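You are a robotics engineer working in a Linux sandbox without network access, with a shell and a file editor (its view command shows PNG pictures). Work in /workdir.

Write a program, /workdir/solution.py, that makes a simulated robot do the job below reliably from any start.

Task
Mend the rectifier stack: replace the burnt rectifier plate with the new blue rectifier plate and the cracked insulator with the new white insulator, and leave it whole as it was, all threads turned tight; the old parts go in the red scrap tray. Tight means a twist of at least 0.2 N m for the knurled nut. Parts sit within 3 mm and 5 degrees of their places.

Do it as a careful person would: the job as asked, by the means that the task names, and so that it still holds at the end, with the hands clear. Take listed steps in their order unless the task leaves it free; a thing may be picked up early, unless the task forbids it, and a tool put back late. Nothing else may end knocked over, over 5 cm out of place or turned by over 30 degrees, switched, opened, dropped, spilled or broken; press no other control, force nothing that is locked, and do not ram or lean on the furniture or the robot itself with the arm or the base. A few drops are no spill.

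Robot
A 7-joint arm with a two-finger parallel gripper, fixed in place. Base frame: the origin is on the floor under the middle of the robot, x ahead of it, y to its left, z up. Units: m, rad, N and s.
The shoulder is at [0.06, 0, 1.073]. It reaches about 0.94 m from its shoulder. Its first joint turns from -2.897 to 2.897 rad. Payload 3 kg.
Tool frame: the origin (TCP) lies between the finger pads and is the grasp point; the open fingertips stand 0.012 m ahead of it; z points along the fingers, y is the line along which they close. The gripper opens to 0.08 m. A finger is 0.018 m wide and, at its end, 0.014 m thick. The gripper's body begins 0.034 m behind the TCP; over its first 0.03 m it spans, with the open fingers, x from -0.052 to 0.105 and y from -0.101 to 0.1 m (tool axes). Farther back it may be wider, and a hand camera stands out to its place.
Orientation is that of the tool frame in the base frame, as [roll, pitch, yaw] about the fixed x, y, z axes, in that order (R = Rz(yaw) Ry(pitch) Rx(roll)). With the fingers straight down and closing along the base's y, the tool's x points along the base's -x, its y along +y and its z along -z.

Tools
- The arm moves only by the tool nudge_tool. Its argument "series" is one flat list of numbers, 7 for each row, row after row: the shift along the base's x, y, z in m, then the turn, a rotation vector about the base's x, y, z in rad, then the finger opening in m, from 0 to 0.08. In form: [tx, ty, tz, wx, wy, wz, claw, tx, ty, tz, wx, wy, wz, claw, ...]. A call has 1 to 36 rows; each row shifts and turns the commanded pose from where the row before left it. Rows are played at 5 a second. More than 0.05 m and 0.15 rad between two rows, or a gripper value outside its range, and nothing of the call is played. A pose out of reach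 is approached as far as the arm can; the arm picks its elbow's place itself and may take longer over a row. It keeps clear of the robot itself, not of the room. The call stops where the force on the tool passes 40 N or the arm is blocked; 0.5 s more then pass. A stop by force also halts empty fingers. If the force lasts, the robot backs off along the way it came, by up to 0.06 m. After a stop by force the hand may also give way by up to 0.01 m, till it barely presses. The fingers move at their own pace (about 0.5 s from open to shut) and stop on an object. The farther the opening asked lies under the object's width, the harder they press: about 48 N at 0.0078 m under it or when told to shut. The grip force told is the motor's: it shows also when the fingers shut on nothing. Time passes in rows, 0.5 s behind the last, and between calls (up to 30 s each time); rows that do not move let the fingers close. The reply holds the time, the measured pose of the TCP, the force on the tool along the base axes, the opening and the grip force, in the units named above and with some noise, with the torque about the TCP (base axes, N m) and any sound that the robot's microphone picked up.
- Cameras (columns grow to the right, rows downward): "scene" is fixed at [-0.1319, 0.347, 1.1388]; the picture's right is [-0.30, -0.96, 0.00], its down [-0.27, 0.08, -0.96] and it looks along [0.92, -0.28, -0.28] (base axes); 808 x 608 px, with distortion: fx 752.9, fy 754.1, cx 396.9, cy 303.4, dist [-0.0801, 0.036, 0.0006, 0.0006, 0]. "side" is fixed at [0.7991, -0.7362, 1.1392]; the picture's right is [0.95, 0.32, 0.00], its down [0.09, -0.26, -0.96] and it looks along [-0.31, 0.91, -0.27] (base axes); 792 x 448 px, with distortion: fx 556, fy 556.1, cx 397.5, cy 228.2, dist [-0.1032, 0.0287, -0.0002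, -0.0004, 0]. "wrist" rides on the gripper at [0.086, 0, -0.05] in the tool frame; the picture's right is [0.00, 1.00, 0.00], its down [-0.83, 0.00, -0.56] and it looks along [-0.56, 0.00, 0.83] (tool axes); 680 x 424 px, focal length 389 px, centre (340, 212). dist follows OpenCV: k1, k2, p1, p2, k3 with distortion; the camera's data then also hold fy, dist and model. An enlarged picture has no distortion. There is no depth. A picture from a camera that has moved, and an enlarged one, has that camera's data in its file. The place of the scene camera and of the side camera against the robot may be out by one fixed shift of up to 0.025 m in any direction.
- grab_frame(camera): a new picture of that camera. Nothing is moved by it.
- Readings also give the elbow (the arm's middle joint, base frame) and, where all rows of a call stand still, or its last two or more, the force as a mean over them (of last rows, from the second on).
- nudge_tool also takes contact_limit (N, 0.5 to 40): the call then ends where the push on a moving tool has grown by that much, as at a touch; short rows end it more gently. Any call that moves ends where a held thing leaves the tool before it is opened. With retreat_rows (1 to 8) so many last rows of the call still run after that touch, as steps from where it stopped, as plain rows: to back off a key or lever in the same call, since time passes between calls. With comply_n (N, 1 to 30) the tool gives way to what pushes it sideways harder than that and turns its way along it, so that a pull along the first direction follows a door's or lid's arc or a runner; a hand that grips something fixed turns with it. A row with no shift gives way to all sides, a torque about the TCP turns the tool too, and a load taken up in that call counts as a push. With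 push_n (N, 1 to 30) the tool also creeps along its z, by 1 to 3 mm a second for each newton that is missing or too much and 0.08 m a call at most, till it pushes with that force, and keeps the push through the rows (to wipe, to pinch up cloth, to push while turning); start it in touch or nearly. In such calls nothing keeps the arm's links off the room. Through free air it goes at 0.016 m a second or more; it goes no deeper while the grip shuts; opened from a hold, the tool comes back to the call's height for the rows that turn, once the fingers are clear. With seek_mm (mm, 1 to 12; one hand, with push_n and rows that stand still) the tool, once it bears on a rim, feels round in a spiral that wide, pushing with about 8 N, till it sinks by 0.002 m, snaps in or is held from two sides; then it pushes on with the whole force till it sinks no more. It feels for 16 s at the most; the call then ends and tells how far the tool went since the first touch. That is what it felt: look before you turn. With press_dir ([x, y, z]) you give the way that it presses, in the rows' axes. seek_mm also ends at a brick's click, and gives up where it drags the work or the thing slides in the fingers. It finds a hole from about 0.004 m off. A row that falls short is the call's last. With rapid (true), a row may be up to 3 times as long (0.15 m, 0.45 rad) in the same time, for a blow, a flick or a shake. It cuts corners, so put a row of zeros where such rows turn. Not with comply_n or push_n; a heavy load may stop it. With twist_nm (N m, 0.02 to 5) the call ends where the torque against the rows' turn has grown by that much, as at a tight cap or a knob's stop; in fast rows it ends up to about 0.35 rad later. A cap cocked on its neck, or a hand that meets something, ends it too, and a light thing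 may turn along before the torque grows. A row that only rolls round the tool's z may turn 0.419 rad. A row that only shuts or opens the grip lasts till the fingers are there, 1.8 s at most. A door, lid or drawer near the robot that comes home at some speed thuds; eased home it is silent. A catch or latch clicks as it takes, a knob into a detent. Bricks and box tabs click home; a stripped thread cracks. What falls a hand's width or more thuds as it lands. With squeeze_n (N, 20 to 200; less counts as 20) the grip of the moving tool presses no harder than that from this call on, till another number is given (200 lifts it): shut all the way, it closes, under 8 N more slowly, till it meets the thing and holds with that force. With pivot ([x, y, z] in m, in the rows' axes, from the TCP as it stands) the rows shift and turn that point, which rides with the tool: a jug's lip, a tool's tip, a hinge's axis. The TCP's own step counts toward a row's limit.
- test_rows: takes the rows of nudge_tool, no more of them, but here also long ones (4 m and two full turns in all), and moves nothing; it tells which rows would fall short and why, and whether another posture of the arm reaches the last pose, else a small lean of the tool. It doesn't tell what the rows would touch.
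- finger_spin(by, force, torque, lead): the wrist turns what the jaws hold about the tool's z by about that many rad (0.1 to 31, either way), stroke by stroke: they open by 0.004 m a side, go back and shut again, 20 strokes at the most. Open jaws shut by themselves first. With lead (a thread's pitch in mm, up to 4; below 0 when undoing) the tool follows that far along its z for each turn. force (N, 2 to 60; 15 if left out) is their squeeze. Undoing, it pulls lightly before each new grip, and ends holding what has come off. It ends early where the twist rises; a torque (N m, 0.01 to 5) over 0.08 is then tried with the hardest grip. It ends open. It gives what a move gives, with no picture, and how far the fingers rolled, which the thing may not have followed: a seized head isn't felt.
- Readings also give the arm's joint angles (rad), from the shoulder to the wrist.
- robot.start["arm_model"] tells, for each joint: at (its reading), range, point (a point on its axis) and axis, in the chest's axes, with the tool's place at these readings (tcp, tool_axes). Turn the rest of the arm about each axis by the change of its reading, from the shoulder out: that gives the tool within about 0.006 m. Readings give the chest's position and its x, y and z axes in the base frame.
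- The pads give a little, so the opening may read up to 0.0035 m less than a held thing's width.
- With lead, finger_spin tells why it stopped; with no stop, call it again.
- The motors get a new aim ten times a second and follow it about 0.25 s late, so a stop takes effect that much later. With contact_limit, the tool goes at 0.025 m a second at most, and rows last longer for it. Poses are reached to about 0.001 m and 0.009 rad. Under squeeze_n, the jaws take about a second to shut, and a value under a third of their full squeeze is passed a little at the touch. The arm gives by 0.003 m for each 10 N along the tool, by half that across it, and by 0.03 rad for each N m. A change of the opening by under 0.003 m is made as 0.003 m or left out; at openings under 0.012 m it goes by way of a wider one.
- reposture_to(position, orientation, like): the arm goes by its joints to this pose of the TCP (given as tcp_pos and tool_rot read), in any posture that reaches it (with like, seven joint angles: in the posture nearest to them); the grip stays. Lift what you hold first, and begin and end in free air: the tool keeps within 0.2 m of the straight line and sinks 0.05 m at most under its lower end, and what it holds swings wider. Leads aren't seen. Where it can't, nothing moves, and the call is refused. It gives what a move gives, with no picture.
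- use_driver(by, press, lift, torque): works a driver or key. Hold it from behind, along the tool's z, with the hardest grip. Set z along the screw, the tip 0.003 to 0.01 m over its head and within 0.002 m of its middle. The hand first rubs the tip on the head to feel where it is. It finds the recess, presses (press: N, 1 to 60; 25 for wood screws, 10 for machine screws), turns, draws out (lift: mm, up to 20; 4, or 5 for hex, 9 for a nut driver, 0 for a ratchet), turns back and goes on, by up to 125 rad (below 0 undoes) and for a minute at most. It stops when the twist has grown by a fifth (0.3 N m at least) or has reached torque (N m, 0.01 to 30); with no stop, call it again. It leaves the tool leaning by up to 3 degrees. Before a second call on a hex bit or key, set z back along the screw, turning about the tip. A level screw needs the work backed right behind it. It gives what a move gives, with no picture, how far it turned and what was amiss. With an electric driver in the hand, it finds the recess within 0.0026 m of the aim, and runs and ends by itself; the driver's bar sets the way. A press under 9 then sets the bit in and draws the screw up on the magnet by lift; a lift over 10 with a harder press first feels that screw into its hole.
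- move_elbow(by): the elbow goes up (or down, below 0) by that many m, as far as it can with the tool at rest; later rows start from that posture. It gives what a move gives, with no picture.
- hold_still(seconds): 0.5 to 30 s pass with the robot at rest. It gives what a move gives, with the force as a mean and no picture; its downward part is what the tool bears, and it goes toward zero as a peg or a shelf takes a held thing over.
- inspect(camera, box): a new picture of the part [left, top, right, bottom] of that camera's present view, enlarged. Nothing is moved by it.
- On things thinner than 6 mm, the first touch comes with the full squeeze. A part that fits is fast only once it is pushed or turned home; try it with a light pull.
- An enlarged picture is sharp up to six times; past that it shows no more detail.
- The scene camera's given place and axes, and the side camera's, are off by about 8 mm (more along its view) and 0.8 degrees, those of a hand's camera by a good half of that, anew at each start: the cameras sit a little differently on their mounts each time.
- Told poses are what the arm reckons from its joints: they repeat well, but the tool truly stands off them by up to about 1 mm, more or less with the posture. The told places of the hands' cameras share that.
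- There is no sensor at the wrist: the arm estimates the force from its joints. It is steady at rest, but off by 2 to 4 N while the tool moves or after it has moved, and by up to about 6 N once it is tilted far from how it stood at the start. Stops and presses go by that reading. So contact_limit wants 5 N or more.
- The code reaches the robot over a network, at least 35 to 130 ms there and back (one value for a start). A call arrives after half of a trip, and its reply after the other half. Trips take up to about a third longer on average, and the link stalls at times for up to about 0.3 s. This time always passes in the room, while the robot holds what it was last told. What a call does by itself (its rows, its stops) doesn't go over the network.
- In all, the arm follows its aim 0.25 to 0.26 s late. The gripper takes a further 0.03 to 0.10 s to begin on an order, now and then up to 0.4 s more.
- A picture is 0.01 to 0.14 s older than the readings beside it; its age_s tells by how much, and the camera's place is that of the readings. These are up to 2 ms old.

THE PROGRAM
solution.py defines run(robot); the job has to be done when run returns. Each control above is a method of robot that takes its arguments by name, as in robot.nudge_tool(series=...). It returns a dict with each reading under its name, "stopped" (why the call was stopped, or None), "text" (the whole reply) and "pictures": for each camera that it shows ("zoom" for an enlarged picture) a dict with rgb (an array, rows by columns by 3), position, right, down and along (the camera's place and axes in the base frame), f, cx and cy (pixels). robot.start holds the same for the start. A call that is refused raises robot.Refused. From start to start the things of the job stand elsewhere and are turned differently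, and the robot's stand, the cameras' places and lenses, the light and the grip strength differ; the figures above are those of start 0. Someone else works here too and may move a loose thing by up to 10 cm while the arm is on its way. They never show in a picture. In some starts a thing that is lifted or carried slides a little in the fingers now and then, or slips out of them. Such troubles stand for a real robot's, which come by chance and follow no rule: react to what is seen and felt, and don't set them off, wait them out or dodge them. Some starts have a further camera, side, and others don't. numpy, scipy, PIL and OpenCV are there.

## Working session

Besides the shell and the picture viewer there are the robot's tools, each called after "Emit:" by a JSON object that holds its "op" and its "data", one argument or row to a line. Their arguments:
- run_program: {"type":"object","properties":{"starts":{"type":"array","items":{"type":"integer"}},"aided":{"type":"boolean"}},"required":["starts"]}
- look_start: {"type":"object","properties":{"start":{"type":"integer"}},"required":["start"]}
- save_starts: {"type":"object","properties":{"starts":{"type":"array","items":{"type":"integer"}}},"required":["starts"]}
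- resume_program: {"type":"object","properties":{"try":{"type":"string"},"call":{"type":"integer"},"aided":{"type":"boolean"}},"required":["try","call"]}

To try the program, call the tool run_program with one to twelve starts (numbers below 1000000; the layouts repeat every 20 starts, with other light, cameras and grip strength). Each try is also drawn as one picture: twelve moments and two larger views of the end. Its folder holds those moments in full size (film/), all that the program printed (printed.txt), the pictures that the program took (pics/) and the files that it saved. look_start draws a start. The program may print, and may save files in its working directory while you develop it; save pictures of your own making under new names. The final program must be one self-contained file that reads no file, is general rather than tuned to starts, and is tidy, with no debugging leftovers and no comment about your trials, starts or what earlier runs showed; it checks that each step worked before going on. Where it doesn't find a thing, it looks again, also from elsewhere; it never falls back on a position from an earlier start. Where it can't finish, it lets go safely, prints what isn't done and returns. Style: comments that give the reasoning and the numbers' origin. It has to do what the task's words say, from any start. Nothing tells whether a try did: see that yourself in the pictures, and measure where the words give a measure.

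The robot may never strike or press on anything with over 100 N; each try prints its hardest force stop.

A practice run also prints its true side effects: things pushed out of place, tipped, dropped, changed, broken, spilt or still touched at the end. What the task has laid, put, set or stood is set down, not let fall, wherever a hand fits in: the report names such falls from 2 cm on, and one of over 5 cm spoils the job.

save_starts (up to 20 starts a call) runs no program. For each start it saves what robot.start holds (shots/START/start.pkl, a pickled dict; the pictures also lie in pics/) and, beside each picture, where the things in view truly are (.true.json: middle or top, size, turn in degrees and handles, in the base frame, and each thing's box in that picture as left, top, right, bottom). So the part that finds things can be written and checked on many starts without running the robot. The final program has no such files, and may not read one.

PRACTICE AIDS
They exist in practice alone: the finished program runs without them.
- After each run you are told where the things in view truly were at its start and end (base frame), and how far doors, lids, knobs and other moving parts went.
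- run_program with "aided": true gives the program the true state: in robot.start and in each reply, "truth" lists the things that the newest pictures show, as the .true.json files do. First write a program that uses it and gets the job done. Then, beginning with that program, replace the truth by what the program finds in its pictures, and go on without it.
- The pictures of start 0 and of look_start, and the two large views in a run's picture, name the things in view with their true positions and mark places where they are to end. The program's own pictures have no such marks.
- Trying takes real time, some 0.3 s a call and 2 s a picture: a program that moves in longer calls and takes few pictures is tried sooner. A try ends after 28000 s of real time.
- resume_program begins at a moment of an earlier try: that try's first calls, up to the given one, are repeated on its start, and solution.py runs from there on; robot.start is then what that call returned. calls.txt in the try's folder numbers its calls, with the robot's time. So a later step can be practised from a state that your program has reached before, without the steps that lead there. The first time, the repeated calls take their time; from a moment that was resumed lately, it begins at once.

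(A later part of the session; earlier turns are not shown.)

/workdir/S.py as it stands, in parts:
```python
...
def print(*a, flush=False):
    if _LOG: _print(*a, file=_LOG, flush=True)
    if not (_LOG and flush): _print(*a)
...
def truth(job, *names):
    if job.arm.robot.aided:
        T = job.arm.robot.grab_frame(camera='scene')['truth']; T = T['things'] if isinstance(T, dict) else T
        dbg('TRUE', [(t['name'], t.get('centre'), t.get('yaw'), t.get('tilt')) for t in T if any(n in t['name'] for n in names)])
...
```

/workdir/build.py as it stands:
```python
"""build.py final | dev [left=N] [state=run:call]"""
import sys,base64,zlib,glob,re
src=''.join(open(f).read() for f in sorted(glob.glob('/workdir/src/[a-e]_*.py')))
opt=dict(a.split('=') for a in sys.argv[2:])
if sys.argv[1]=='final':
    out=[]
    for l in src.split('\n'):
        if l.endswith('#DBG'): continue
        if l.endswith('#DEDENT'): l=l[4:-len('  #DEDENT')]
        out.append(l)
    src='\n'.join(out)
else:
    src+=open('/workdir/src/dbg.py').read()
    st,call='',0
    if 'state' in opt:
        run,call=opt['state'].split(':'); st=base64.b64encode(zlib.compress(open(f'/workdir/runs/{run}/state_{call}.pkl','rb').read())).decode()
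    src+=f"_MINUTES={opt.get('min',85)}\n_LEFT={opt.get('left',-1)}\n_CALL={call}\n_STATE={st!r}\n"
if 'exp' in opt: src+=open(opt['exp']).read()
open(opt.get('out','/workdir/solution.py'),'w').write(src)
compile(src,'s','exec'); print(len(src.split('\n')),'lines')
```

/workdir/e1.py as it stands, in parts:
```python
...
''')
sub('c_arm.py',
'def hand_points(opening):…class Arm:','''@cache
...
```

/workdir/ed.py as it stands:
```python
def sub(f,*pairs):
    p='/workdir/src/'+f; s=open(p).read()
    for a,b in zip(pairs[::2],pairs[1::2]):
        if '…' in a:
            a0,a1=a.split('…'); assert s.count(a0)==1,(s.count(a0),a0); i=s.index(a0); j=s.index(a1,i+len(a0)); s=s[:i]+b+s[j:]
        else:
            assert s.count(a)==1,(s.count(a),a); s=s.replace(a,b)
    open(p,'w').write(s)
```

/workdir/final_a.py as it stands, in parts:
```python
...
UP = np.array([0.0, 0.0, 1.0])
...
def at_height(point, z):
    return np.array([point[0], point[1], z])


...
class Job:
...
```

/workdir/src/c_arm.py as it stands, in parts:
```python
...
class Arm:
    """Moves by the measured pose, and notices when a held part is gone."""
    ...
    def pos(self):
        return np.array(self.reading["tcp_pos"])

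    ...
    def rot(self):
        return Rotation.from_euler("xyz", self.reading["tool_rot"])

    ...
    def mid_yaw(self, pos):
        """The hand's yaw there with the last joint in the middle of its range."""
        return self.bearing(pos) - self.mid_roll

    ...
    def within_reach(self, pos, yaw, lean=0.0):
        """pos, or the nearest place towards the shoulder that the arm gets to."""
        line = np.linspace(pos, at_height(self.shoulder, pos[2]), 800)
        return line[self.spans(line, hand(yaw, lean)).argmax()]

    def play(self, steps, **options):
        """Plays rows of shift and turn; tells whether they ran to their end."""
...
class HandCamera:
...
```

Emit:
{"op": "run_program", "data": {
  "starts": [180,182,183,185],
  "aided": true
}}

```text
start 180: the program crashed; ended at 480 s after 86 calls; force stops 0; side effects: none; picture: runs/019_start180/film.png
truly, at the start (base frame, m): black terminal lug middle [0.701, 0.114, 0.772], turned -135.0 degrees; blue rectifier plate middle [0.711, 0.124, 0.78], turned -45.0 degrees; copper spacer middle [0.711, 0.124, 0.789], turned -45.0 degrees; blue rectifier plate middle [0.711, 0.124, 0.797], turned -45.0 degrees; copper spacer middle [0.711, 0.124, 0.806], turned -45.0 degrees; blue rectifier plate middle [0.603, -0.027, 0.744], turned -74.0 degrees; copper spacer middle [0.711, 0.124, 0.823], turned -45.0 degrees; blue rectifier plate middle [0.711, 0.124, 0.831], turned -45.0 degrees; red terminal lug middle [0.701, 0.114, 0.84], turned -135.0 degrees; white insulator middle [0.519, 0.23, 0.744], turned -104.0 degrees; knurled nut middle [0.711, 0.124, 0.859], turned -45.0 degrees; burnt rectifier plate middle [0.711, 0.124, 0.814], turned -45.0 degrees; cracked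 insulator middle [0.711, 0.124, 0.848], turned -45.0 degrees; scrap top [0.799, 0.007, 0.744], turned -45.0 degrees; grey power unit middle [0.682, 0.152, 0.802], turned -45.0 degrees; red scrap tray middle [0.799, 0.007, 0.754], turned -45.0 degrees
truly, at the end (base frame, m): black terminal lug middle [0.701, 0.114, 0.772], turned -135.0 degrees; blue rectifier plate middle [0.711, 0.123, 0.78], turned -45.0 degrees; copper spacer middle [0.711, 0.123, 0.789], turned -45.0 degrees; blue rectifier plate middle [0.711, 0.123, 0.797], turned -45.0 degrees; copper spacer middle [0.711, 0.123, 0.806], turned -45.0 degrees; blue rectifier plate middle [0.603, -0.027, 0.744], turned -74.0 degrees; copper spacer middle [0.711, 0.123, 0.823], turned -45.0 degrees; blue rectifier plate middle [0.711, 0.123, 0.831], turned -45.0 degrees; red terminal lug middle [0.701, 0.114, 0.84], turned -135.0 degrees; white insulator middle [0.519, 0.23, 0.744], turned -104.0 degrees; knurled nut middle [0.711, 0.123, 0.859], turned -81.0 degrees; burnt rectifier plate middle [0.711, 0.123, 0.814], turned -45.0 degrees; cracked insulator middle [0.711, 0.123, 0.848], turned -45.0 degrees; scrap top [0.799, 0.007, 0.744], turned -45.0 degrees; grey power unit middle [0.682, 0.151, 0.802], turned -45.0 degrees; leaflet middle [0.835, 0.283, 0.873], turned -45.0 degrees
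solution.py:140: RuntimeWarning: invalid value encountered in divide
  return vectors / np.linalg.norm(vectors, axis=-1, keepdims=True)
Traceback (most recent call last):
  File "solution.py", line 1595, in run
    try: _run(robot)
         ~~~~^^^^^^^
  File "solution.py", line 1521, in run
    job.mend()
    ~~~~~~~~^^
  File "solution.py", line 1605, in _mend
    pos=b.stud+NUT_TOP*UP+grip_offset(NUT,0,0); y=a.mid_yaw(pos)
                          ~~~~~~~~~~~^^^^^^^^^
  File "solution.py", line 1136, in grip_offset
    shape, tilt = part.shape, part.tilt(yaw)
                  ^^^^^^^^^^
AttributeError: 'Shape' object has no attribute 'shape'

start 182: the program crashed; ended at 472 s after 87 calls; force stops 0; side effects: none; picture: runs/019_start182/film.png
truly, at the start (base frame, m): black terminal lug middle [0.666, 0.15, 0.772], turned -135.0 degrees; blue rectifier plate middle [0.675, 0.159, 0.78], turned -45.0 degrees; copper spacer middle [0.675, 0.159, 0.789], turned -45.0 degrees; blue rectifier plate middle [0.675, 0.159, 0.797], turned -45.0 degrees; copper spacer middle [0.675, 0.159, 0.806], turned -45.0 degrees; blue rectifier plate middle [0.539, 0.079, 0.744], turned -100.0 degrees; copper spacer middle [0.675, 0.159, 0.823], turned -45.0 degrees; blue rectifier plate middle [0.675, 0.159, 0.831], turned -45.0 degrees; red terminal lug middle [0.666, 0.15, 0.84], turned -135.0 degrees; white insulator middle [0.472, 0.225, 0.744], turned 177.0 degrees; knurled nut middle [0.675, 0.159, 0.859], turned -45.0 degrees; burnt rectifier plate middle [0.675, 0.159, 0.814], turned -45.0 degrees; cracked insulator middle [0.675, 0.159, 0.848], turned -45.0 degrees; scrap top [0.764, 0.042, 0.744], turned -45.0 degrees
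truly, at the end (base frame, m): black terminal lug middle [0.666, 0.149, 0.772], turned -135.0 degrees; blue rectifier plate middle [0.675, 0.158, 0.78], turned -45.0 degrees; copper spacer middle [0.675, 0.158, 0.789], turned -45.0 degrees; blue rectifier plate middle [0.675, 0.158, 0.797], turned -45.0 degrees; copper spacer middle [0.675, 0.158, 0.806], turned -45.0 degrees; blue rectifier plate middle [0.539, 0.079, 0.744], turned -100.0 degrees; copper spacer middle [0.675, 0.158, 0.823], turned -45.0 degrees; blue rectifier plate middle [0.675, 0.158, 0.831], turned -45.0 degrees; red terminal lug middle [0.666, 0.149, 0.84], turned -135.0 degrees; white insulator middle [0.472, 0.225, 0.744], turned 177.0 degrees; knurled nut middle [0.675, 0.158, 0.859], turned -78.0 degrees; burnt rectifier plate middle [0.675, 0.158, 0.814], turned -45.0 degrees; cracked insulator middle [0.675, 0.158, 0.848], turned -45.0 degrees; scrap top [0.764, 0.042, 0.744], turned -45.0 degrees; grey power unit middle [0.647, 0.187, 0.802], turned -45.0 degrees; leaflet middle [0.809, 0.32, 0.873], turned -44.0 degrees
solution.py:140: RuntimeWarning: invalid value encountered in divide
  return vectors / np.linalg.norm(vectors, axis=-1, keepdims=True)
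Traceback (most recent call last):
  File "solution.py", line 1595, in run
    try: _run(robot)
         ~~~~^^^^^^^
  File "solution.py", line 1521, in run
    job.mend()
    ~~~~~~~~^^
  File "solution.py", line 1605, in _mend
    pos=b.stud+NUT_TOP*UP+grip_offset(NUT,0,0); y=a.mid_yaw(pos)
                          ~~~~~~~~~~~^^^^^^^^^
  File "solution.py", line 1136, in grip_offset
    shape, tilt = part.shape, part.tilt(yaw)
                  ^^^^^^^^^^
AttributeError: 'Shape' object has no attribute 'shape'

start 183: the program crashed; ended at 479 s after 85 calls; force stops 0; side effects: none; picture: runs/019_start183/film.png
truly, at the start (base frame, m): black terminal lug middle [0.63, 0.185, 0.772], turned -135.0 degrees; blue rectifier plate middle [0.64, 0.194, 0.78], turned -45.0 degrees; copper spacer middle [0.64, 0.194, 0.789], turned -45.0 degrees; blue rectifier plate middle [0.64, 0.194, 0.797], turned -45.0 degrees; copper spacer middle [0.64, 0.194, 0.806], turned -45.0 degrees; blue rectifier plate middle [0.448, 0.106, 0.744], turned -81.0 degrees; copper spacer middle [0.64, 0.194, 0.823], turned -45.0 degrees; blue rectifier plate middle [0.64, 0.194, 0.831], turned -45.0 degrees; red terminal lug middle [0.63, 0.185, 0.84], turned -135.0 degrees; white insulator middle [0.584, 0.071, 0.744], turned 14.0 degrees; knurled nut middle [0.64, 0.194, 0.859], turned -45.0 degrees; burnt rectifier plate middle [0.64, 0.194, 0.814], turned -45.0 degrees; cracked insulator middle [0.64, 0.194, 0.848], turned -45.0 degrees; scrap top [0.728, 0.078, 0.744], turned -45.0 degrees; grey power unit middle [0.612, 0.223, 0.802], turned -45.0 degrees
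truly, at the end (base frame, m): black terminal lug middle [0.63, 0.183, 0.772], turned -136.0 degrees; blue rectifier plate middle [0.64, 0.193, 0.78], turned -46.0 degrees; copper spacer middle [0.64, 0.193, 0.789], turned -46.0 degrees; blue rectifier plate middle [0.64, 0.193, 0.797], turned -46.0 degrees; copper spacer middle [0.64, 0.193, 0.806], turned -46.0 degrees; blue rectifier plate middle [0.448, 0.106, 0.744], turned -81.0 degrees; copper spacer middle [0.64, 0.193, 0.823], turned -46.0 degrees; blue rectifier plate middle [0.64, 0.193, 0.831], turned -46.0 degrees; red terminal lug middle [0.63, 0.183, 0.84], turned -136.0 degrees; white insulator middle [0.584, 0.071, 0.744], turned 14.0 degrees; knurled nut middle [0.64, 0.193, 0.859], turned -72.0 degrees; burnt rectifier plate middle [0.64, 0.193, 0.814], turned -46.0 degrees; cracked insulator middle [0.64, 0.193, 0.848], turned -46.0 degrees; scrap top [0.728, 0.078, 0.744], turned -45.0 degrees; grey power unit middle [0.612, 0.221, 0.802], turned -46.0 degrees; leaflet middle [0.749, 0.338, 0.873], turned -45.0 degrees
solution.py:140: RuntimeWarning: invalid value encountered in divide
  return vectors / np.linalg.norm(vectors, axis=-1, keepdims=True)
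Traceback (most recent call last):
  File "solution.py", line 1595, in run
    try: _run(robot)
         ~~~~^^^^^^^
  File "solution.py", line 1521, in run
    job.mend()
    ~~~~~~~~^^
  File "solution.py", line 1605, in _mend
    pos=b.stud+NUT_TOP*UP+grip_offset(NUT,0,0); y=a.mid_yaw(pos)
                          ~~~~~~~~~~~^^^^^^^^^
  File "solution.py", line 1136, in grip_offset
    shape, tilt = part.shape, part.tilt(yaw)
                  ^^^^^^^^^^
AttributeError: 'Shape' object has no attribute 'shape'

start 185: the program crashed; ended at 488 s after 86 calls; force stops 0; side effects: none; picture: runs/019_start185/film.png
truly, at the start (base frame, m): black terminal lug middle [0.526, -0.465, 0.772], turned 180.0 degrees; blue rectifier plate middle [0.54, -0.465, 0.78], turned -90.0 degrees; copper spacer middle [0.54, -0.465, 0.789], turned -90.0 degrees; blue rectifier plate middle [0.54, -0.465, 0.797], turned -90.0 degrees; copper spacer middle [0.54, -0.465, 0.806], turned -90.0 degrees; blue rectifier plate middle [0.36, -0.505, 0.744], turned 42.0 degrees; copper spacer middle [0.54, -0.465, 0.823], turned -90.0 degrees; blue rectifier plate middle [0.54, -0.465, 0.831], turned -90.0 degrees; red terminal lug middle [0.526, -0.465, 0.84], turned 180.0 degrees; white insulator middle [0.433, -0.483, 0.744], turned -161.0 degrees; knurled nut middle [0.54, -0.465, 0.859], turned -90.0 degrees; burnt rectifier plate middle [0.54, -0.465, 0.814], turned -90.0 degrees; cracked insulator middle [0.54, -0.465, 0.848], turned -90.0 degrees; scrap top [0.52, -0.61, 0.744], turned -90.0 degrees; grey power unit middle [0.54, -0.425, 0.802], turned -90.0 degrees; red scrap tray middle [0.52, -0.61, 0.754], turned -90.0 degrees
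truly, at the end (base frame, m): black terminal lug middle [0.526, -0.465, 0.772], turned -180.0 degrees; blue rectifier plate middle [0.54, -0.465, 0.78], turned -90.0 degrees; copper spacer middle [0.54, -0.465, 0.789], turned -90.0 degrees; blue rectifier plate middle [0.54, -0.465, 0.797], turned -90.0 degrees; copper spacer middle [0.54, -0.465, 0.806], turned -90.0 degrees; blue rectifier plate middle [0.36, -0.505, 0.744], turned 42.0 degrees; copper spacer middle [0.54, -0.465, 0.823], turned -90.0 degrees; blue rectifier plate middle [0.54, -0.465, 0.831], turned -90.0 degrees; red terminal lug middle [0.526, -0.465, 0.84], turned -180.0 degrees; white insulator middle [0.433, -0.483, 0.744], turned -161.0 degrees; knurled nut middle [0.54, -0.465, 0.859], turned -122.0 degrees; burnt rectifier plate middle [0.54, -0.465, 0.814], turned -90.0 degrees; cracked insulator middle [0.54, -0.465, 0.848], turned -90.0 degrees; scrap top [0.52, -0.61, 0.744], turned -90.0 degrees; grey power unit middle [0.54, -0.425, 0.802], turned -90.0 degrees; leaflet middle [0.747, -0.45, 0.873], turned -91.0 degrees
solution.py:140: RuntimeWarning: invalid value encountered in divide
  return vectors / np.linalg.norm(vectors, axis=-1, keepdims=True)
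Traceback (most recent call last):
  File "solution.py", line 1595, in run
    try: _run(robot)
         ~~~~^^^^^^^
  File "solution.py", line 1521, in run
    job.mend()
    ~~~~~~~~^^
  File "solution.py", line 1605, in _mend
    pos=b.stud+NUT_TOP*UP+grip_offset(NUT,0,0); y=a.mid_yaw(pos)
                          ~~~~~~~~~~~^^^^^^^^^
  File "solution.py", line 1136, in grip_offset
    shape, tilt = part.shape, part.tilt(yaw)
                  ^^^^^^^^^^
AttributeError: 'Shape' object has no attribute 'shape'
```

```bash
cd /workdir && python - <<'EOF'
from ed import sub
sub('c_arm.py','at_height(self.shoulder, pos[2]), 800)','at_height(self.shoulder, pos[2]), 800, endpoint=False)')
EOF
cat > x4.py <<'EOF'
def _mend(s):
    a=s.arm
    roll=lambda w: a.play([(*np.zeros(3),*(a.rot.apply(UP)*-w/int(abs(w)/.12+1)))]*int(abs(w)/.12+1))
    print('j7',a.reading['joint angles'][6]); truth(s,'nut')
    roll(a.mid_yaw(a.pos)-a.yaw); roll(.05); T=[a.reading['torque'][2]]; roll(.05); T.append(a.reading['torque'][2])
    a.claw=.009; a.play([np.zeros(6)],squeeze_n=200); T.append(a.reading['torque'][2]); N=[]
    def nut():
        t=a.robot.grab_frame(camera='scene')['truth']; t=t['things'] if isinstance(t,dict) else t
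        return [x['yaw'] for x in t if 'nut' in x['name']]
    for i in range(16):
        roll(.015); T.append(a.reading['torque'][2])
        if i%4==3: N+=nut()
    roll(.7); N+=nut()
    for i in range(2): roll(.015); T.append(a.reading['torque'][2])
    print('BREAK',a.reading['finger_force'],T,N)
Job.mend=_mend
_init=Arm.__init__
def _i(self,robot):
    if 'arm_model' not in robot.start:
        robot.start=dict(robot.start,arm_model={'point':[None,np.array([.06,0,0])],'range':[None]*6+[(-2.9,2.9)]})
    _init(self,robot)
Arm.__init__=_i
HandCamera.__init__=lambda *a:None
EOF
python build.py dev exp=x4.py min=40; for s in 180 183; do grep "by=" runs/019_start$s/log.txt | tail -1 | cut -c1-200; done
```

```text
1624 lines
>81 t476/1146 1r d(0.0 0.0 0.0) w0.00 by=2.1 -> (710.1 123.4 865.2) r(-0.001 -0.022 -2.665) F(0 -2 0.0) T0.06 g37.3/0 fingers rolled: 0.017 | strokes: 2 | stopped: the twist at the wrist rose to the t
>80 t474/1156 1r d(0.0 0.0 0.0) w0.00 by=2.1 -> (640.1 192.8 868.6) r(0.011 -0.014 3.141) F(-0 -1 -0.8) T0.04 g36.2/0 fingers rolled: 0.017 | strokes: 2 | stopped: the twist at the wrist rose to the t
```

Emit:
{"op": "resume_program", "data": {
  "try": "019_start180",
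  "call": 81,
  "aided": true
}}

```text
start 180: the program ran to its end; ended at 496 s after 29 calls; force stops 0; side effects: sr nut is still touched; picture: runs/020_start180/film.png
truly, at the start (base frame, m): black terminal lug middle [0.701, 0.114, 0.772], turned -135.0 degrees; blue rectifier plate middle [0.711, 0.124, 0.78], turned -45.0 degrees; copper spacer middle [0.711, 0.124, 0.789], turned -45.0 degrees; blue rectifier plate middle [0.711, 0.124, 0.797], turned -45.0 degrees; copper spacer middle [0.711, 0.124, 0.806], turned -45.0 degrees; blue rectifier plate middle [0.603, -0.027, 0.744], turned -74.0 degrees; copper spacer middle [0.711, 0.124, 0.823], turned -45.0 degrees; blue rectifier plate middle [0.711, 0.124, 0.831], turned -45.0 degrees; red terminal lug middle [0.701, 0.114, 0.84], turned -135.0 degrees; white insulator middle [0.519, 0.23, 0.744], turned -104.0 degrees; knurled nut middle [0.711, 0.124, 0.859], turned -45.0 degrees; burnt rectifier plate middle [0.711, 0.124, 0.814], turned -45.0 degrees; cracked insulator middle [0.711, 0.124, 0.848], turned -45.0 degrees; scrap top [0.799, 0.007, 0.744], turned -45.0 degrees; grey power unit middle [0.682, 0.152, 0.802], turned -45.0 degrees; red scrap tray middle [0.799, 0.007, 0.754], turned -45.0 degrees
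truly, at the end (base frame, m): black terminal lug middle [0.701, 0.114, 0.772], turned -135.0 degrees; blue rectifier plate middle [0.711, 0.123, 0.78], turned -45.0 degrees; copper spacer middle [0.711, 0.123, 0.789], turned -45.0 degrees; blue rectifier plate middle [0.711, 0.123, 0.797], turned -45.0 degrees; copper spacer middle [0.711, 0.123, 0.806], turned -45.0 degrees; blue rectifier plate middle [0.603, -0.027, 0.744], turned -74.0 degrees; copper spacer middle [0.711, 0.123, 0.823], turned -45.0 degrees; blue rectifier plate middle [0.711, 0.123, 0.831], turned -45.0 degrees; red terminal lug middle [0.701, 0.114, 0.84], turned -135.0 degrees; white insulator middle [0.519, 0.23, 0.744], turned -104.0 degrees; knurled nut middle [0.711, 0.123, 0.859], turned -29.0 degrees; burnt rectifier plate middle [0.711, 0.123, 0.814], turned -45.0 degrees; cracked insulator middle [0.711, 0.123, 0.848], turned -45.0 degrees; scrap top [0.799, 0.007, 0.744], turned -45.0 degrees; grey power unit middle [0.682, 0.151, 0.802], turned -45.0 degrees; red scrap tray middle [0.799, 0.007, 0.754], turned -45.0 degrees
j7 -0.225
BREAK 44.2 [0.01, 0.04, -0.14, -0.26, -0.32, -0.29, -0.32, -0.37, -0.46, -0.39, -0.31, -0.15, -0.47, -0.41, -0.3, -0.34, -0.29, -0.35, -0.32, -0.14, -0.12] [-81.0, -79.0, -76.0, -72.0, -31.0]
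The stack is mended and both old parts lie in the scrap tray.
```

Emit:
{"op": "resume_program", "data": {
  "try": "019_start183",
  "call": 80,
  "aided": true
}}

```text
start 183: the program ran to its end; ended at 495 s after 29 calls; force stops 0; side effects: sr nut is still touched; picture: runs/021_start183/film.png
truly, at the start (base frame, m): black terminal lug middle [0.63, 0.185, 0.772], turned -135.0 degrees; blue rectifier plate middle [0.64, 0.194, 0.78], turned -45.0 degrees; copper spacer middle [0.64, 0.194, 0.789], turned -45.0 degrees; blue rectifier plate middle [0.64, 0.194, 0.797], turned -45.0 degrees; copper spacer middle [0.64, 0.194, 0.806], turned -45.0 degrees; blue rectifier plate middle [0.448, 0.106, 0.744], turned -81.0 degrees; copper spacer middle [0.64, 0.194, 0.823], turned -45.0 degrees; blue rectifier plate middle [0.64, 0.194, 0.831], turned -45.0 degrees; red terminal lug middle [0.63, 0.185, 0.84], turned -135.0 degrees; white insulator middle [0.584, 0.071, 0.744], turned 14.0 degrees; knurled nut middle [0.64, 0.194, 0.859], turned -45.0 degrees; burnt rectifier plate middle [0.64, 0.194, 0.814], turned -45.0 degrees; cracked insulator middle [0.64, 0.194, 0.848], turned -45.0 degrees; scrap top [0.728, 0.078, 0.744], turned -45.0 degrees; grey power unit middle [0.612, 0.223, 0.802], turned -45.0 degrees
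truly, at the end (base frame, m): black terminal lug middle [0.63, 0.183, 0.772], turned -136.0 degrees; blue rectifier plate middle [0.64, 0.193, 0.78], turned -45.0 degrees; copper spacer middle [0.64, 0.193, 0.789], turned -46.0 degrees; blue rectifier plate middle [0.64, 0.193, 0.797], turned -45.0 degrees; copper spacer middle [0.64, 0.193, 0.806], turned -46.0 degrees; blue rectifier plate middle [0.448, 0.106, 0.744], turned -81.0 degrees; copper spacer middle [0.64, 0.193, 0.823], turned -45.0 degrees; blue rectifier plate middle [0.64, 0.193, 0.831], turned -45.0 degrees; red terminal lug middle [0.63, 0.183, 0.84], turned -135.0 degrees; white insulator middle [0.584, 0.071, 0.744], turned 14.0 degrees; knurled nut middle [0.64, 0.193, 0.859], turned -21.0 degrees; burnt rectifier plate middle [0.64, 0.193, 0.814], turned -45.0 degrees; cracked insulator middle [0.64, 0.193, 0.848], turned -45.0 degrees; scrap top [0.728, 0.078, 0.744], turned -45.0 degrees; grey power unit middle [0.612, 0.221, 0.802], turned -46.0 degrees; leaflet middle [0.749, 0.338, 0.873], turned -45.0 degrees
j7 0.258
BREAK 38.0 [0.06, 0.03, 0.14, -0.07, -0.14, -0.21, -0.27, -0.25, -0.26, -0.35, -0.27, -0.23, -0.21, -0.23, -0.27, -0.26, -0.23, -0.21, -0.15, 0.01, 0.08] [-72.0, -70.0, -67.0, -63.0, -23.0]
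The stack is mended and both old parts lie in the scrap tray.
```

```bash
cd /workdir && sed -i 's/for part, put, n in (.*):$/for part, put, n in ((b.nut, self.park, 2), (b.cracked, self.scrap, 0), (b.lug, self.park, 5), (b.plate, self.park, 3), (b.spacer, self.park, 2), (b.new_plate, None, 1)):/' x6.py && grep -n "for part, put" x6.py && python build.py dev exp=x6.py min=80
```

```text
28:    for part, put, n in ((b.nut, self.park, 2), (b.cracked, self.scrap, 0), (b.lug, self.park, 5), (b.plate, self.park, 3), (b.spacer, self.park, 2), (b.new_plate, None, 1)):
1643 lines
```

Emit:
{"op": "run_program", "data": {
  "starts": [200,201,202,205,207,208,210,212,215,217],
  "aided": true
}}

```text
start 200: the program ran to its end; ended at 1490 s after 648 calls; force stops 0; side effects: none; picture: runs/022_start200/film.png
truly, at the start (base frame, m): black terminal lug middle [0.701, 0.114, 0.772], turned -135.0 degrees; blue rectifier plate middle [0.711, 0.124, 0.78], turned -45.0 degrees; copper spacer middle [0.711, 0.124, 0.789], turned -45.0 degrees; blue rectifier plate middle [0.711, 0.124, 0.797], turned -45.0 degrees; copper spacer middle [0.711, 0.124, 0.806], turned -45.0 degrees; blue rectifier plate middle [0.603, -0.027, 0.744], turned -74.0 degrees; copper spacer middle [0.711, 0.124, 0.823], turned -45.0 degrees; blue rectifier plate middle [0.711, 0.124, 0.831], turned -45.0 degrees; red terminal lug middle [0.701, 0.114, 0.84], turned -135.0 degrees; white insulator middle [0.519, 0.23, 0.744], turned -104.0 degrees; knurled nut middle [0.711, 0.124, 0.859], turned -45.0 degrees; burnt rectifier plate middle [0.711, 0.124, 0.814], turned -45.0 degrees; cracked insulator middle [0.711, 0.124, 0.848], turned -45.0 degrees; scrap top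 [0.799, 0.007, 0.744], turned -45.0 degrees; grey power unit middle [0.682, 0.152, 0.802], turned -45.0 degrees
truly, at the end (base frame, m): 
FAILED 256 the hand cannot get at the red terminal lug
FAILED 462 the upper blue plate could not be put in its place
FAILED 607 the hand cannot get at the copper spacer
nut nut lug RED TERMINAL LUG UPPER BLUE PLATE spacer COPPER SPACER plate

start 201: the program ran to its end; ended at 2080 s after 898 calls; force stops 0; side effects: none; picture: runs/022_start201/film.png
truly, at the start (base frame, m): black terminal lug middle [0.465, 0.626, 0.772], turned -90.0 degrees; blue rectifier plate middle [0.465, 0.64, 0.78], turned 0.0 degrees; copper spacer middle [0.465, 0.64, 0.789], turned 0.0 degrees; blue rectifier plate middle [0.465, 0.64, 0.797], turned 0.0 degrees; copper spacer middle [0.465, 0.64, 0.806], turned 0.0 degrees; blue rectifier plate middle [0.362, 0.446, 0.744], turned -49.0 degrees; copper spacer middle [0.465, 0.64, 0.823], turned 0.0 degrees; blue rectifier plate middle [0.465, 0.64, 0.831], turned 0.0 degrees; red terminal lug middle [0.465, 0.626, 0.84], turned -90.0 degrees; white insulator middle [0.331, 0.542, 0.744], turned -106.0 degrees; knurled nut middle [0.465, 0.64, 0.859], turned 0.0 degrees; burnt rectifier plate middle [0.465, 0.64, 0.814], turned 0.0 degrees; cracked insulator middle [0.465, 0.64, 0.848], turned 0.0 degrees; scrap top [0.61, 0.62, 0.744], turned 0.0 degrees
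truly, at the end (base frame, m): black terminal lug middle [0.464, 0.626, 0.772], turned -91.0 degrees; blue rectifier plate middle [0.464, 0.639, 0.78], turned 0.0 degrees; copper spacer middle [0.464, 0.639, 0.789], turned 0.0 degrees; blue rectifier plate middle [0.464, 0.639, 0.797], turned 0.0 degrees; copper spacer middle [0.464, 0.639, 0.806], turned 0.0 degrees; blue rectifier plate middle [0.504, 0.569, 0.744], turned 155.0 degrees; copper spacer middle [0.255, 0.569, 0.744], turned -52.0 degrees; blue rectifier plate middle [0.532, 0.469, 0.744], turned 41.0 degrees; red terminal lug middle [0.455, 0.445, 0.744], turned -89.0 degrees; white insulator middle [0.331, 0.542, 0.744], turned -106.0 degrees; knurled nut middle [0.481, 0.506, 0.747], turned -23.0 degrees; burnt rectifier plate middle [0.464, 0.639, 0.814], turned 0.0 degrees; cracked insulator middle [0.605, 0.594, 0.748], turned 0.0 degrees; scrap top [0.608, 0.652, 0.744], turned 2.0 degrees; grey power unit middle [0.424, 0.64, 0.802], turned -1.0 degrees; red scrap tray middle [0.608, 0.652, 0.754], turned 2.0 degrees
FAILED 898 the new blue plate could not be put in its place
nut nut lug lug lug lug lug plate plate plate spacer spacer NEW BLUE PLATE

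start 202: the program ran to its end; ended at 2310 s after 992 calls; force stops 0; side effects: none; picture: runs/022_start202/film.png
truly, at the start (base frame, m): black terminal lug middle [0.666, 0.15, 0.772], turned -135.0 degrees; blue rectifier plate middle [0.675, 0.159, 0.78], turned -45.0 degrees; copper spacer middle [0.675, 0.159, 0.789], turned -45.0 degrees; blue rectifier plate middle [0.675, 0.159, 0.797], turned -45.0 degrees; copper spacer middle [0.675, 0.159, 0.806], turned -45.0 degrees; blue rectifier plate middle [0.539, 0.079, 0.744], turned -100.0 degrees; copper spacer middle [0.675, 0.159, 0.823], turned -45.0 degrees; blue rectifier plate middle [0.675, 0.159, 0.831], turned -45.0 degrees; red terminal lug middle [0.666, 0.15, 0.84], turned -135.0 degrees; white insulator middle [0.472, 0.225, 0.744], turned 177.0 degrees; knurled nut middle [0.675, 0.159, 0.859], turned -45.0 degrees; burnt rectifier plate middle [0.675, 0.159, 0.814], turned -45.0 degrees; cracked insulator middle [0.675, 0.159, 0.848], turned -45.0 degrees; scrap top [0.764, 0.043, 0.744], turned -45.0 degrees; grey power unit middle [0.647, 0.188, 0.802], turned -45.0 degrees; leaflet middle [0.809, 0.32, 0.873], turned -44.0 degrees
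truly, at the end (base frame, m): black terminal lug middle [0.665, 0.15, 0.772], turned -135.0 degrees; blue rectifier plate middle [0.675, 0.159, 0.78], turned -45.0 degrees; copper spacer middle [0.675, 0.159, 0.789], turned -45.0 degrees; blue rectifier plate middle [0.675, 0.159, 0.797], turned -45.0 degrees; copper spacer middle [0.675, 0.159, 0.806], turned -45.0 degrees; blue rectifier plate middle [0.541, -0.033, 0.744], turned 0.0 degrees; copper spacer middle [0.627, 0.06, 0.744], turned -41.0 degrees; blue rectifier plate middle [0.644, -0.055, 0.744], turned -106.0 degrees; red terminal lug middle [0.711, 0.198, 0.757], turned -148.0 degrees; white insulator middle [0.472, 0.225, 0.744], turned 177.0 degrees; knurled nut middle [0.466, 0.131, 0.747], turned 136.0 degrees; burnt rectifier plate middle [0.675, 0.159, 0.814], turned -45.0 degrees; cracked insulator middle [0.73, 0.007, 0.748], turned -45.0 degrees; scrap top [0.764, 0.043, 0.744], turned -45.0 degrees; red scrap tray middle [0.764, 0.043, 0.754], turned -45.0 degrees; grey power unit middle [0.647, 0.187, 0.802], turned -45.0 degrees
FAILED 420 the hand cannot get at the red terminal lug
FAILED 703 the upper blue plate could not be put in its place
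FAILED 992 the new blue plate could not be put in its place
nut nut lug lug lug lug RED TERMINAL LUG plate UPPER BLUE PLATE spacer spacer NEW BLUE PLATE

start 205: the program ran to its end; ended at 1325 s after 489 calls; force stops 0; side effects: none; picture: runs/022_start205/film.png
truly, at the start (base frame, m): black terminal lug middle [0.526, -0.465, 0.772], turned 180.0 degrees; blue rectifier plate middle [0.54, -0.465, 0.78], turned -90.0 degrees; copper spacer middle [0.54, -0.465, 0.789], turned -90.0 degrees; blue rectifier plate middle [0.54, -0.465, 0.797], turned -90.0 degrees; copper spacer middle [0.54, -0.465, 0.806], turned -90.0 degrees; blue rectifier plate middle [0.36, -0.505, 0.744], turned 42.0 degrees; copper spacer middle [0.54, -0.465, 0.823], turned -90.0 degrees; blue rectifier plate middle [0.54, -0.465, 0.831], turned -90.0 degrees; red terminal lug middle [0.526, -0.465, 0.84], turned 180.0 degrees; white insulator middle [0.433, -0.483, 0.744], turned -161.0 degrees; knurled nut middle [0.54, -0.465, 0.859], turned -90.0 degrees; burnt rectifier plate middle [0.54, -0.465, 0.814], turned -90.0 degrees; cracked insulator middle [0.54, -0.465, 0.848], turned -90.0 degrees; scrap top [0.52, -0.61, 0.744], turned -90.0 degrees; grey power unit middle [0.54, -0.425, 0.802], turned -90.0 degrees
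truly, at the end (base frame, m): black terminal lug middle [0.527, -0.466, 0.772], turned 179.0 degrees; blue rectifier plate middle [0.54, -0.466, 0.78], turned -90.0 degrees; copper spacer middle [0.54, -0.466, 0.789], turned -90.0 degrees; blue rectifier plate middle [0.54, -0.466, 0.797], turned -90.0 degrees; copper spacer middle [0.54, -0.466, 0.806], turned -90.0 degrees; blue rectifier plate middle [0.341, -0.487, 0.744], turned 73.0 degrees; copper spacer middle [0.528, -0.427, 0.764], turned -49.0 degrees; blue rectifier plate middle [0.377, -0.384, 0.744], turned -131.0 degrees; red terminal lug middle [0.63, -0.496, 0.744], turned -62.0 degrees; white insulator middle [0.433, -0.483, 0.744], turned -161.0 degrees; knurled nut middle [0.516, -0.449, 0.767], turned 4.0 degrees; burnt rectifier plate middle [0.54, -0.466, 0.814], turned -89.0 degrees; cracked insulator middle [0.47, -0.612, 0.748], turned -90.0 degrees; scrap top [0.52, -0.611, 0.744], turned -90.0 degrees; grey power unit middle [0.54, -0.426, 0.802], turned -90.0 degrees; red scrap tray middle [0.52, -0.611, 0.754], turned -90.0 degrees
FAILED 72 the hand cannot get at the knurled nut
FAILED 133 the hand cannot get at the red terminal lug
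FAILED 441 the hand cannot get at the copper spacer
KNURLED NUT RED TERMINAL LUG plate plate plate COPPER SPACER plate

start 207: the program ran to its end; ended at 1293 s after 674 calls; force stops 0; side effects: none; picture: runs/022_start207/film.png
truly, at the start (base frame, m): black terminal lug middle [0.701, 0.114, 0.772], turned -135.0 degrees; blue rectifier plate middle [0.711, 0.124, 0.78], turned -45.0 degrees; copper spacer middle [0.711, 0.124, 0.789], turned -45.0 degrees; blue rectifier plate middle [0.711, 0.124, 0.797], turned -45.0 degrees; copper spacer middle [0.711, 0.124, 0.806], turned -45.0 degrees; blue rectifier plate middle [0.611, 0.29, 0.744], turned -26.0 degrees; copper spacer middle [0.711, 0.124, 0.823], turned -45.0 degrees; blue rectifier plate middle [0.711, 0.124, 0.831], turned -45.0 degrees; red terminal lug middle [0.701, 0.114, 0.84], turned -135.0 degrees; white insulator middle [0.583, 0.217, 0.744], turned 16.0 degrees; knurled nut middle [0.711, 0.124, 0.859], turned -45.0 degrees; burnt rectifier plate middle [0.711, 0.124, 0.814], turned -45.0 degrees; cracked insulator middle [0.711, 0.124, 0.848], turned -45.0 degrees; scrap top [0.603, 0.063, 0.744], turned -138.0 degrees; grey power unit middle [0.682, 0.152, 0.802], turned -45.0 degrees; red scrap tray middle [0.603, 0.063, 0.754], turned -138.0 degrees
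truly, at the end (base frame, m): black terminal lug middle [0.701, 0.114, 0.772], turned -135.0 degrees; blue rectifier plate middle [0.711, 0.123, 0.78], turned -45.0 degrees; copper spacer middle [0.711, 0.123, 0.789], turned -45.0 degrees; blue rectifier plate middle [0.711, 0.123, 0.797], turned -45.0 degrees; copper spacer middle [0.711, 0.124, 0.806], turned -45.0 degrees; blue rectifier plate middle [0.751, 0.193, 0.744], turned 36.0 degrees; copper spacer middle [0.642, -0.097, 0.744], turned 58.0 degrees; blue rectifier plate middle [0.792, -0.045, 0.744], turned -43.0 degrees; red terminal lug middle [0.714, -0.037, 0.744], turned -136.0 degrees; white insulator middle [0.583, 0.217, 0.744], turned 16.0 degrees; knurled nut middle [0.812, 0.023, 0.747], turned -144.0 degrees; burnt rectifier plate middle [0.711, 0.123, 0.814], turned -46.0 degrees; cracked insulator middle [0.63, 0.032, 0.748], turned -2.0 degrees; scrap top [0.593, 0.056, 0.744], turned -143.0 degrees; leaflet middle [0.828, 0.29, 0.873], turned -45.0 degrees; grey power unit middle [0.683, 0.152, 0.802], turned -45.0 degrees
FAILED 674 the hand cannot get at the new blue plate
nut nut lug lug lug lug lug plate plate plate spacer spacer NEW BLUE PLATE

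start 208: the program ran to its end; ended at 1590 s after 780 calls; force stops 0; side effects: none; picture: runs/022_start208/film.png
truly, at the start (base frame, m): black terminal lug middle [0.701, 0.114, 0.772], turned -135.0 degrees; blue rectifier plate middle [0.711, 0.124, 0.78], turned -45.0 degrees; copper spacer middle [0.711, 0.124, 0.789], turned -45.0 degrees; blue rectifier plate middle [0.711, 0.124, 0.797], turned -45.0 degrees; copper spacer middle [0.711, 0.124, 0.806], turned -45.0 degrees; blue rectifier plate middle [0.506, 0.035, 0.744], turned 116.0 degrees; copper spacer middle [0.711, 0.124, 0.823], turned -45.0 degrees; blue rectifier plate middle [0.711, 0.124, 0.831], turned -45.0 degrees; red terminal lug middle [0.701, 0.114, 0.84], turned -135.0 degrees; white insulator middle [0.556, 0.25, 0.744], turned -20.0 degrees; knurled nut middle [0.711, 0.124, 0.859], turned -45.0 degrees; burnt rectifier plate middle [0.711, 0.124, 0.814], turned -45.0 degrees; cracked insulator middle [0.711, 0.124, 0.848], turned -45.0 degrees; scrap top [0.799, 0.007, 0.744], turned -45.0 degrees
truly, at the end (base frame, m): black terminal lug middle [0.701, 0.113, 0.772], turned -135.0 degrees; blue rectifier plate middle [0.711, 0.123, 0.78], turned -45.0 degrees; copper spacer middle [0.711, 0.123, 0.789], turned -45.0 degrees; blue rectifier plate middle [0.711, 0.123, 0.797], turned -45.0 degrees; copper spacer middle [0.711, 0.123, 0.806], turned -45.0 degrees; blue rectifier plate middle [0.532, 0.023, 0.744], turned 116.0 degrees; copper spacer middle [0.709, 0.213, 0.744], turned -162.0 degrees; blue rectifier plate middle [0.643, 0.033, 0.744], turned 4.0 degrees; red terminal lug middle [0.617, -0.06, 0.744], turned -111.0 degrees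; white insulator middle [0.557, 0.251, 0.744], turned -24.0 degrees; knurled nut middle [0.582, 0.093, 0.747], turned -67.0 degrees; burnt rectifier plate middle [0.711, 0.122, 0.814], turned -45.0 degrees; cracked insulator middle [0.767, -0.028, 0.748], turned -45.0 degrees; scrap top [0.799, 0.007, 0.744], turned -45.0 degrees; grey power unit middle [0.683, 0.151, 0.802], turned -45.0 degrees; red scrap tray middle [0.799, 0.007, 0.754], turned -45.0 degrees
FAILED 724 the hand cannot get at the copper spacer
nut nut lug lug lug lug lug plate plate plate spacer COPPER SPACER plate

start 210: the program ran to its end; ended at 1854 s after 708 calls; force stops 0; side effects: none; picture: runs/022_start210/film.png
truly, at the start (base frame, m): black terminal lug middle [0.701, 0.185, 0.772], turned -135.0 degrees; blue rectifier plate middle [0.711, 0.194, 0.78], turned -45.0 degrees; copper spacer middle [0.711, 0.194, 0.789], turned -45.0 degrees; blue rectifier plate middle [0.711, 0.194, 0.797], turned -45.0 degrees; copper spacer middle [0.711, 0.194, 0.806], turned -45.0 degrees; blue rectifier plate middle [0.655, 0.033, 0.744], turned -132.0 degrees; copper spacer middle [0.711, 0.194, 0.823], turned -45.0 degrees; blue rectifier plate middle [0.711, 0.194, 0.831], turned -45.0 degrees; red terminal lug middle [0.701, 0.185, 0.84], turned -135.0 degrees; white insulator middle [0.601, 0.166, 0.744], turned -163.0 degrees; knurled nut middle [0.711, 0.194, 0.859], turned -45.0 degrees; burnt rectifier plate middle [0.711, 0.194, 0.814], turned -45.0 degrees; cracked insulator middle [0.711, 0.194, 0.848], turned -45.0 degrees; scrap top [0.799, 0.078, 0.744], turned -45.0 degrees; grey power unit middle [0.682, 0.223, 0.802], turned -45.0 degrees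; leaflet middle [0.848, 0.321, 0.873], turned -46.0 degrees
truly, at the end (base frame, m): 
FAILED 419 the hand cannot get at the red terminal lug
FAILED 626 the upper blue plate could not be put in its place
FAILED 678 the hand cannot get at the copper spacer
FAILED 708 the stack is no longer to be seen
nut nut lug lug lug RED TERMINAL LUG UPPER BLUE PLATE COPPER SPACER NEW BLUE PLATE

start 212: the program ran to its end; ended at 2230 s after 941 calls; force stops 0; side effects: none; picture: runs/022_start212/film.png
truly, at the start (base frame, m): black terminal lug middle [0.666, 0.22, 0.772], turned -135.0 degrees; blue rectifier plate middle [0.675, 0.23, 0.78], turned -45.0 degrees; copper spacer middle [0.675, 0.23, 0.789], turned -45.0 degrees; blue rectifier plate middle [0.675, 0.23, 0.797], turned -45.0 degrees; copper spacer middle [0.675, 0.23, 0.806], turned -45.0 degrees; blue rectifier plate middle [0.487, 0.238, 0.744], turned -44.0 degrees; copper spacer middle [0.675, 0.23, 0.823], turned -45.0 degrees; blue rectifier plate middle [0.675, 0.23, 0.831], turned -45.0 degrees; red terminal lug middle [0.666, 0.22, 0.84], turned -135.0 degrees; white insulator middle [0.492, 0.322, 0.744], turned 38.0 degrees; knurled nut middle [0.675, 0.23, 0.859], turned -45.0 degrees; burnt rectifier plate middle [0.675, 0.23, 0.814], turned -45.0 degrees; cracked insulator middle [0.675, 0.23, 0.848], turned -45.0 degrees; scrap top [0.764, 0.113, 0.744], turned -45.0 degrees; grey power unit middle [0.647, 0.258, 0.802], turned -45.0 degrees
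truly, at the end (base frame, m): 
FAILED 380 the hand cannot get at the red terminal lug
FAILED 662 the upper blue plate could not be put in its place
FAILED 941 the new blue plate could not be put in its place
nut nut lug lug lug RED TERMINAL LUG plate plate UPPER BLUE PLATE spacer spacer NEW BLUE PLATE

start 215: the program ran to its end; ended at 1365 s after 561 calls; force stops 0; side effects: none; picture: runs/022_start215/film.png
truly, at the start (base frame, m): black terminal lug middle [0.701, 0.114, 0.772], turned -135.0 degrees; blue rectifier plate middle [0.711, 0.124, 0.78], turned -45.0 degrees; copper spacer middle [0.711, 0.124, 0.789], turned -45.0 degrees; blue rectifier plate middle [0.711, 0.124, 0.797], turned -45.0 degrees; copper spacer middle [0.711, 0.124, 0.806], turned -45.0 degrees; blue rectifier plate middle [0.535, 0.238, 0.744], turned 58.0 degrees; copper spacer middle [0.711, 0.124, 0.823], turned -45.0 degrees; blue rectifier plate middle [0.711, 0.124, 0.831], turned -45.0 degrees; red terminal lug middle [0.701, 0.114, 0.84], turned -135.0 degrees; white insulator middle [0.589, 0.1, 0.744], turned 48.0 degrees; knurled nut middle [0.711, 0.124, 0.859], turned -45.0 degrees; burnt rectifier plate middle [0.711, 0.124, 0.814], turned -45.0 degrees; cracked insulator middle [0.711, 0.124, 0.848], turned -45.0 degrees; scrap top [0.799, 0.007, 0.744], turned -45.0 degrees; grey power unit middle [0.682, 0.152, 0.802], turned -45.0 degrees; leaflet middle [0.828, 0.27, 0.873], turned -48.0 degrees
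truly, at the end (base frame, m): black terminal lug middle [0.701, 0.113, 0.772], turned -135.0 degrees; blue rectifier plate middle [0.711, 0.123, 0.78], turned -45.0 degrees; copper spacer middle [0.71, 0.123, 0.789], turned -45.0 degrees; blue rectifier plate middle [0.71, 0.123, 0.797], turned -45.0 degrees; copper spacer middle [0.71, 0.123, 0.806], turned -45.0 degrees; blue rectifier plate middle [0.573, 0.252, 0.744], turned -24.0 degrees; copper spacer middle [0.562, 0.022, 0.744], turned -130.0 degrees; blue rectifier plate middle [0.649, -0.041, 0.744], turned 13.0 degrees; red terminal lug middle [0.665, 0.061, 0.744], turned -124.0 degrees; white insulator middle [0.59, 0.122, 0.744], turned 111.0 degrees; knurled nut middle [0.656, 0.02, 0.747], turned -28.0 degrees; burnt rectifier plate middle [0.71, 0.123, 0.814], turned -45.0 degrees; cracked insulator middle [0.763, -0.029, 0.748], turned -48.0 degrees; scrap top [0.799, 0.007, 0.744], turned -45.0 degrees; grey power unit middle [0.682, 0.151, 0.802], turned -46.0 degrees; leaflet middle [0.828, 0.27, 0.873], turned -48.0 degrees
FAILED 212 the hand cannot get at the red terminal lug
FAILED 403 the upper blue plate could not be put in its place
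nut nut RED TERMINAL LUG UPPER BLUE PLATE spacer spacer plate

start 217: the program ran to its end; ended at 2331 s after 982 calls; force stops 0; side effects: none; picture: runs/022_start217/film.png
truly, at the start (base frame, m): black terminal lug middle [0.666, 0.15, 0.772], turned -135.0 degrees; blue rectifier plate middle [0.675, 0.159, 0.78], turned -45.0 degrees; copper spacer middle [0.675, 0.159, 0.789], turned -45.0 degrees; blue rectifier plate middle [0.675, 0.159, 0.797], turned -45.0 degrees; copper spacer middle [0.675, 0.159, 0.806], turned -45.0 degrees; blue rectifier plate middle [0.581, 0.062, 0.744], turned 138.0 degrees; copper spacer middle [0.675, 0.159, 0.823], turned -45.0 degrees; blue rectifier plate middle [0.675, 0.159, 0.831], turned -45.0 degrees; red terminal lug middle [0.666, 0.15, 0.84], turned -135.0 degrees; white insulator middle [0.495, 0.18, 0.744], turned 85.0 degrees; knurled nut middle [0.675, 0.159, 0.859], turned -45.0 degrees; burnt rectifier plate middle [0.675, 0.159, 0.814], turned -45.0 degrees; cracked insulator middle [0.675, 0.159, 0.848], turned -45.0 degrees; scrap top [0.764, 0.043, 0.744], turned -45.0 degrees
truly, at the end (base frame, m): 
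FAILED 865 the upper blue plate could not be put in its place
FAILED 982 the hand cannot get at the new blue plate
nut nut lug lug lug lug lug plate plate UPPER BLUE PLATE spacer spacer NEW BLUE PLATE
```

```bash
cd /workdir && python build.py final && grep -n "drawn\|'D'" t27.py | cut -c1-260; sed -i 's/drawn/tipped/' t27.py; python t27.py 022 all > o.txt; grep -c " ok " o.txt; grep "FAIL\|^plate\|)90" o.txt | cut -c1-150
```

```text
1495 lines
4:CODE={'dropped':'','drawn into':'D','does not show':'L','did not close':'C',"hand's way":'H',"fingers' way":'F','slipped':'S','does not lie':'P','under it':'U','did not get':'A','jams':'J','shifted':'X'}
17
lug FAIL 200 0.27 214 (-31 -102 9)90  256 the hand cannot get at 
lug FAIL 202 0.44 380 (-1 53 17)35  420 the hand cannot get at 
lug FAIL 205 0.34 120 (30 90 4)180  133 the hand cannot get at 
lug FAIL 210 0.32 410 (-9 -64 4)180  419 the hand cannot get at 
lug FAIL 212 0.38 361 (-22 84 4)180  380 the hand cannot get at 
lug FAIL 215 0.3 203 (6 -52 22)56  212 the hand cannot get at 
lug ok 210 0.29 345 (-84 -182 9)90 (-66 -189 4)0 (-168 -143 4)0 ? 
nut FAIL 205 0.25 63 (-17 -24 27)180  72 the hand cannot get at t
nut ok 208 0.39 67 (8 -86 12)90 (-15 -146 12)90 (-15 -148 7)0 FH 
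nut ok 212 0.28 73 (88 -206 7)180 (-81 -198 12)90 (-79 -204 7)0 S 
plate FAIL 200 0.28 287 (-76 -92 4)180 (-145 -135 4)180 (-157 -166 4)180 CCCCCCCCC 462 the  could not be put i
plate FAIL 201 0.46 721  LCSHCSHSSCH 898 the  could not be put i
plate FAIL 202 0.17 816  FFCCCCCCC 992 the  could not be put i
plate FAIL 202 0.31 521 (60 -52 15)154 (61 -212 4)180 (140 -183 4)180 (132 -176 4)180 LSCCCCCCCC 703 the  could not be put i
plate FAIL 207 0.3 655   674 the hand cannot get at 
plate FAIL 210 0.27 449 (-76 -117 11)165 (-175 -150 4)180 (-174 -157 4)180 (-183 -157 4)180 CCCCCCCC 626 the  could not be put i
plate FAIL 210 0.38 692   708 the stack is no longer 
plate FAIL 212 0.3 775  CCCCCCCCC 941 the  could not be put i
plate FAIL 212 0.45 485 (-10 -89 14)159 (69 -211 4)180 CFFCFCCCCC 662 the  could not be put i
plate FAIL 215 0.45 246 (-31 -120 4)180 (-40 -121 4)180 (81 -163 4)180 (70 -159 4)180 CFCCCCSCCC 403 the  could not be put i
plate FAIL 217 0.18 690 (-83 -214 4)180 (-76 -209 4)180 (-77 -218 4)180 CCCHCCCCC 865 the  could not be put i
plate ok 201 0.2 400 (-28 -64 9)25 (99 -178 4)0 L 
plate ok 201 0.3 481 (60 -42 15)154 (64 -37 15)157 (67 -37 4)180 (66 -214 4)180 CCCCCC 
plate ok 205 0.22 202 (-96 -90 4)180 (-99 -70 4)180 (-90 -73 4)180 (-70 -209 4)0 CC 
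plate ok 205 0.26 267 (1 -123 11)166 (-72 -185 4)180 (-82 -192 4)180 (-78 -211 4)180 CCCCCCC 
plate ok 205 0.31 455  L 
plate ok 208 0.05 735  S 
plate ok 217 0.35 512 (-49 -35 45)117 (-34 -89 4)180 (-49 -35 45)117 (-34 -89 4)180 CCCCCCCCC 
spacer FAIL 200 0.39 533  HHHHHH 607 the hand cannot get at 
spacer FAIL 205 0.26 432 (-39 -12 24)0  441 the hand cannot get at 
spacer FAIL 208 0.32 703 (-64 62 4)180  724 the hand cannot get at 
spacer FAIL 210 0.36 659   678 the hand cannot get at 
```

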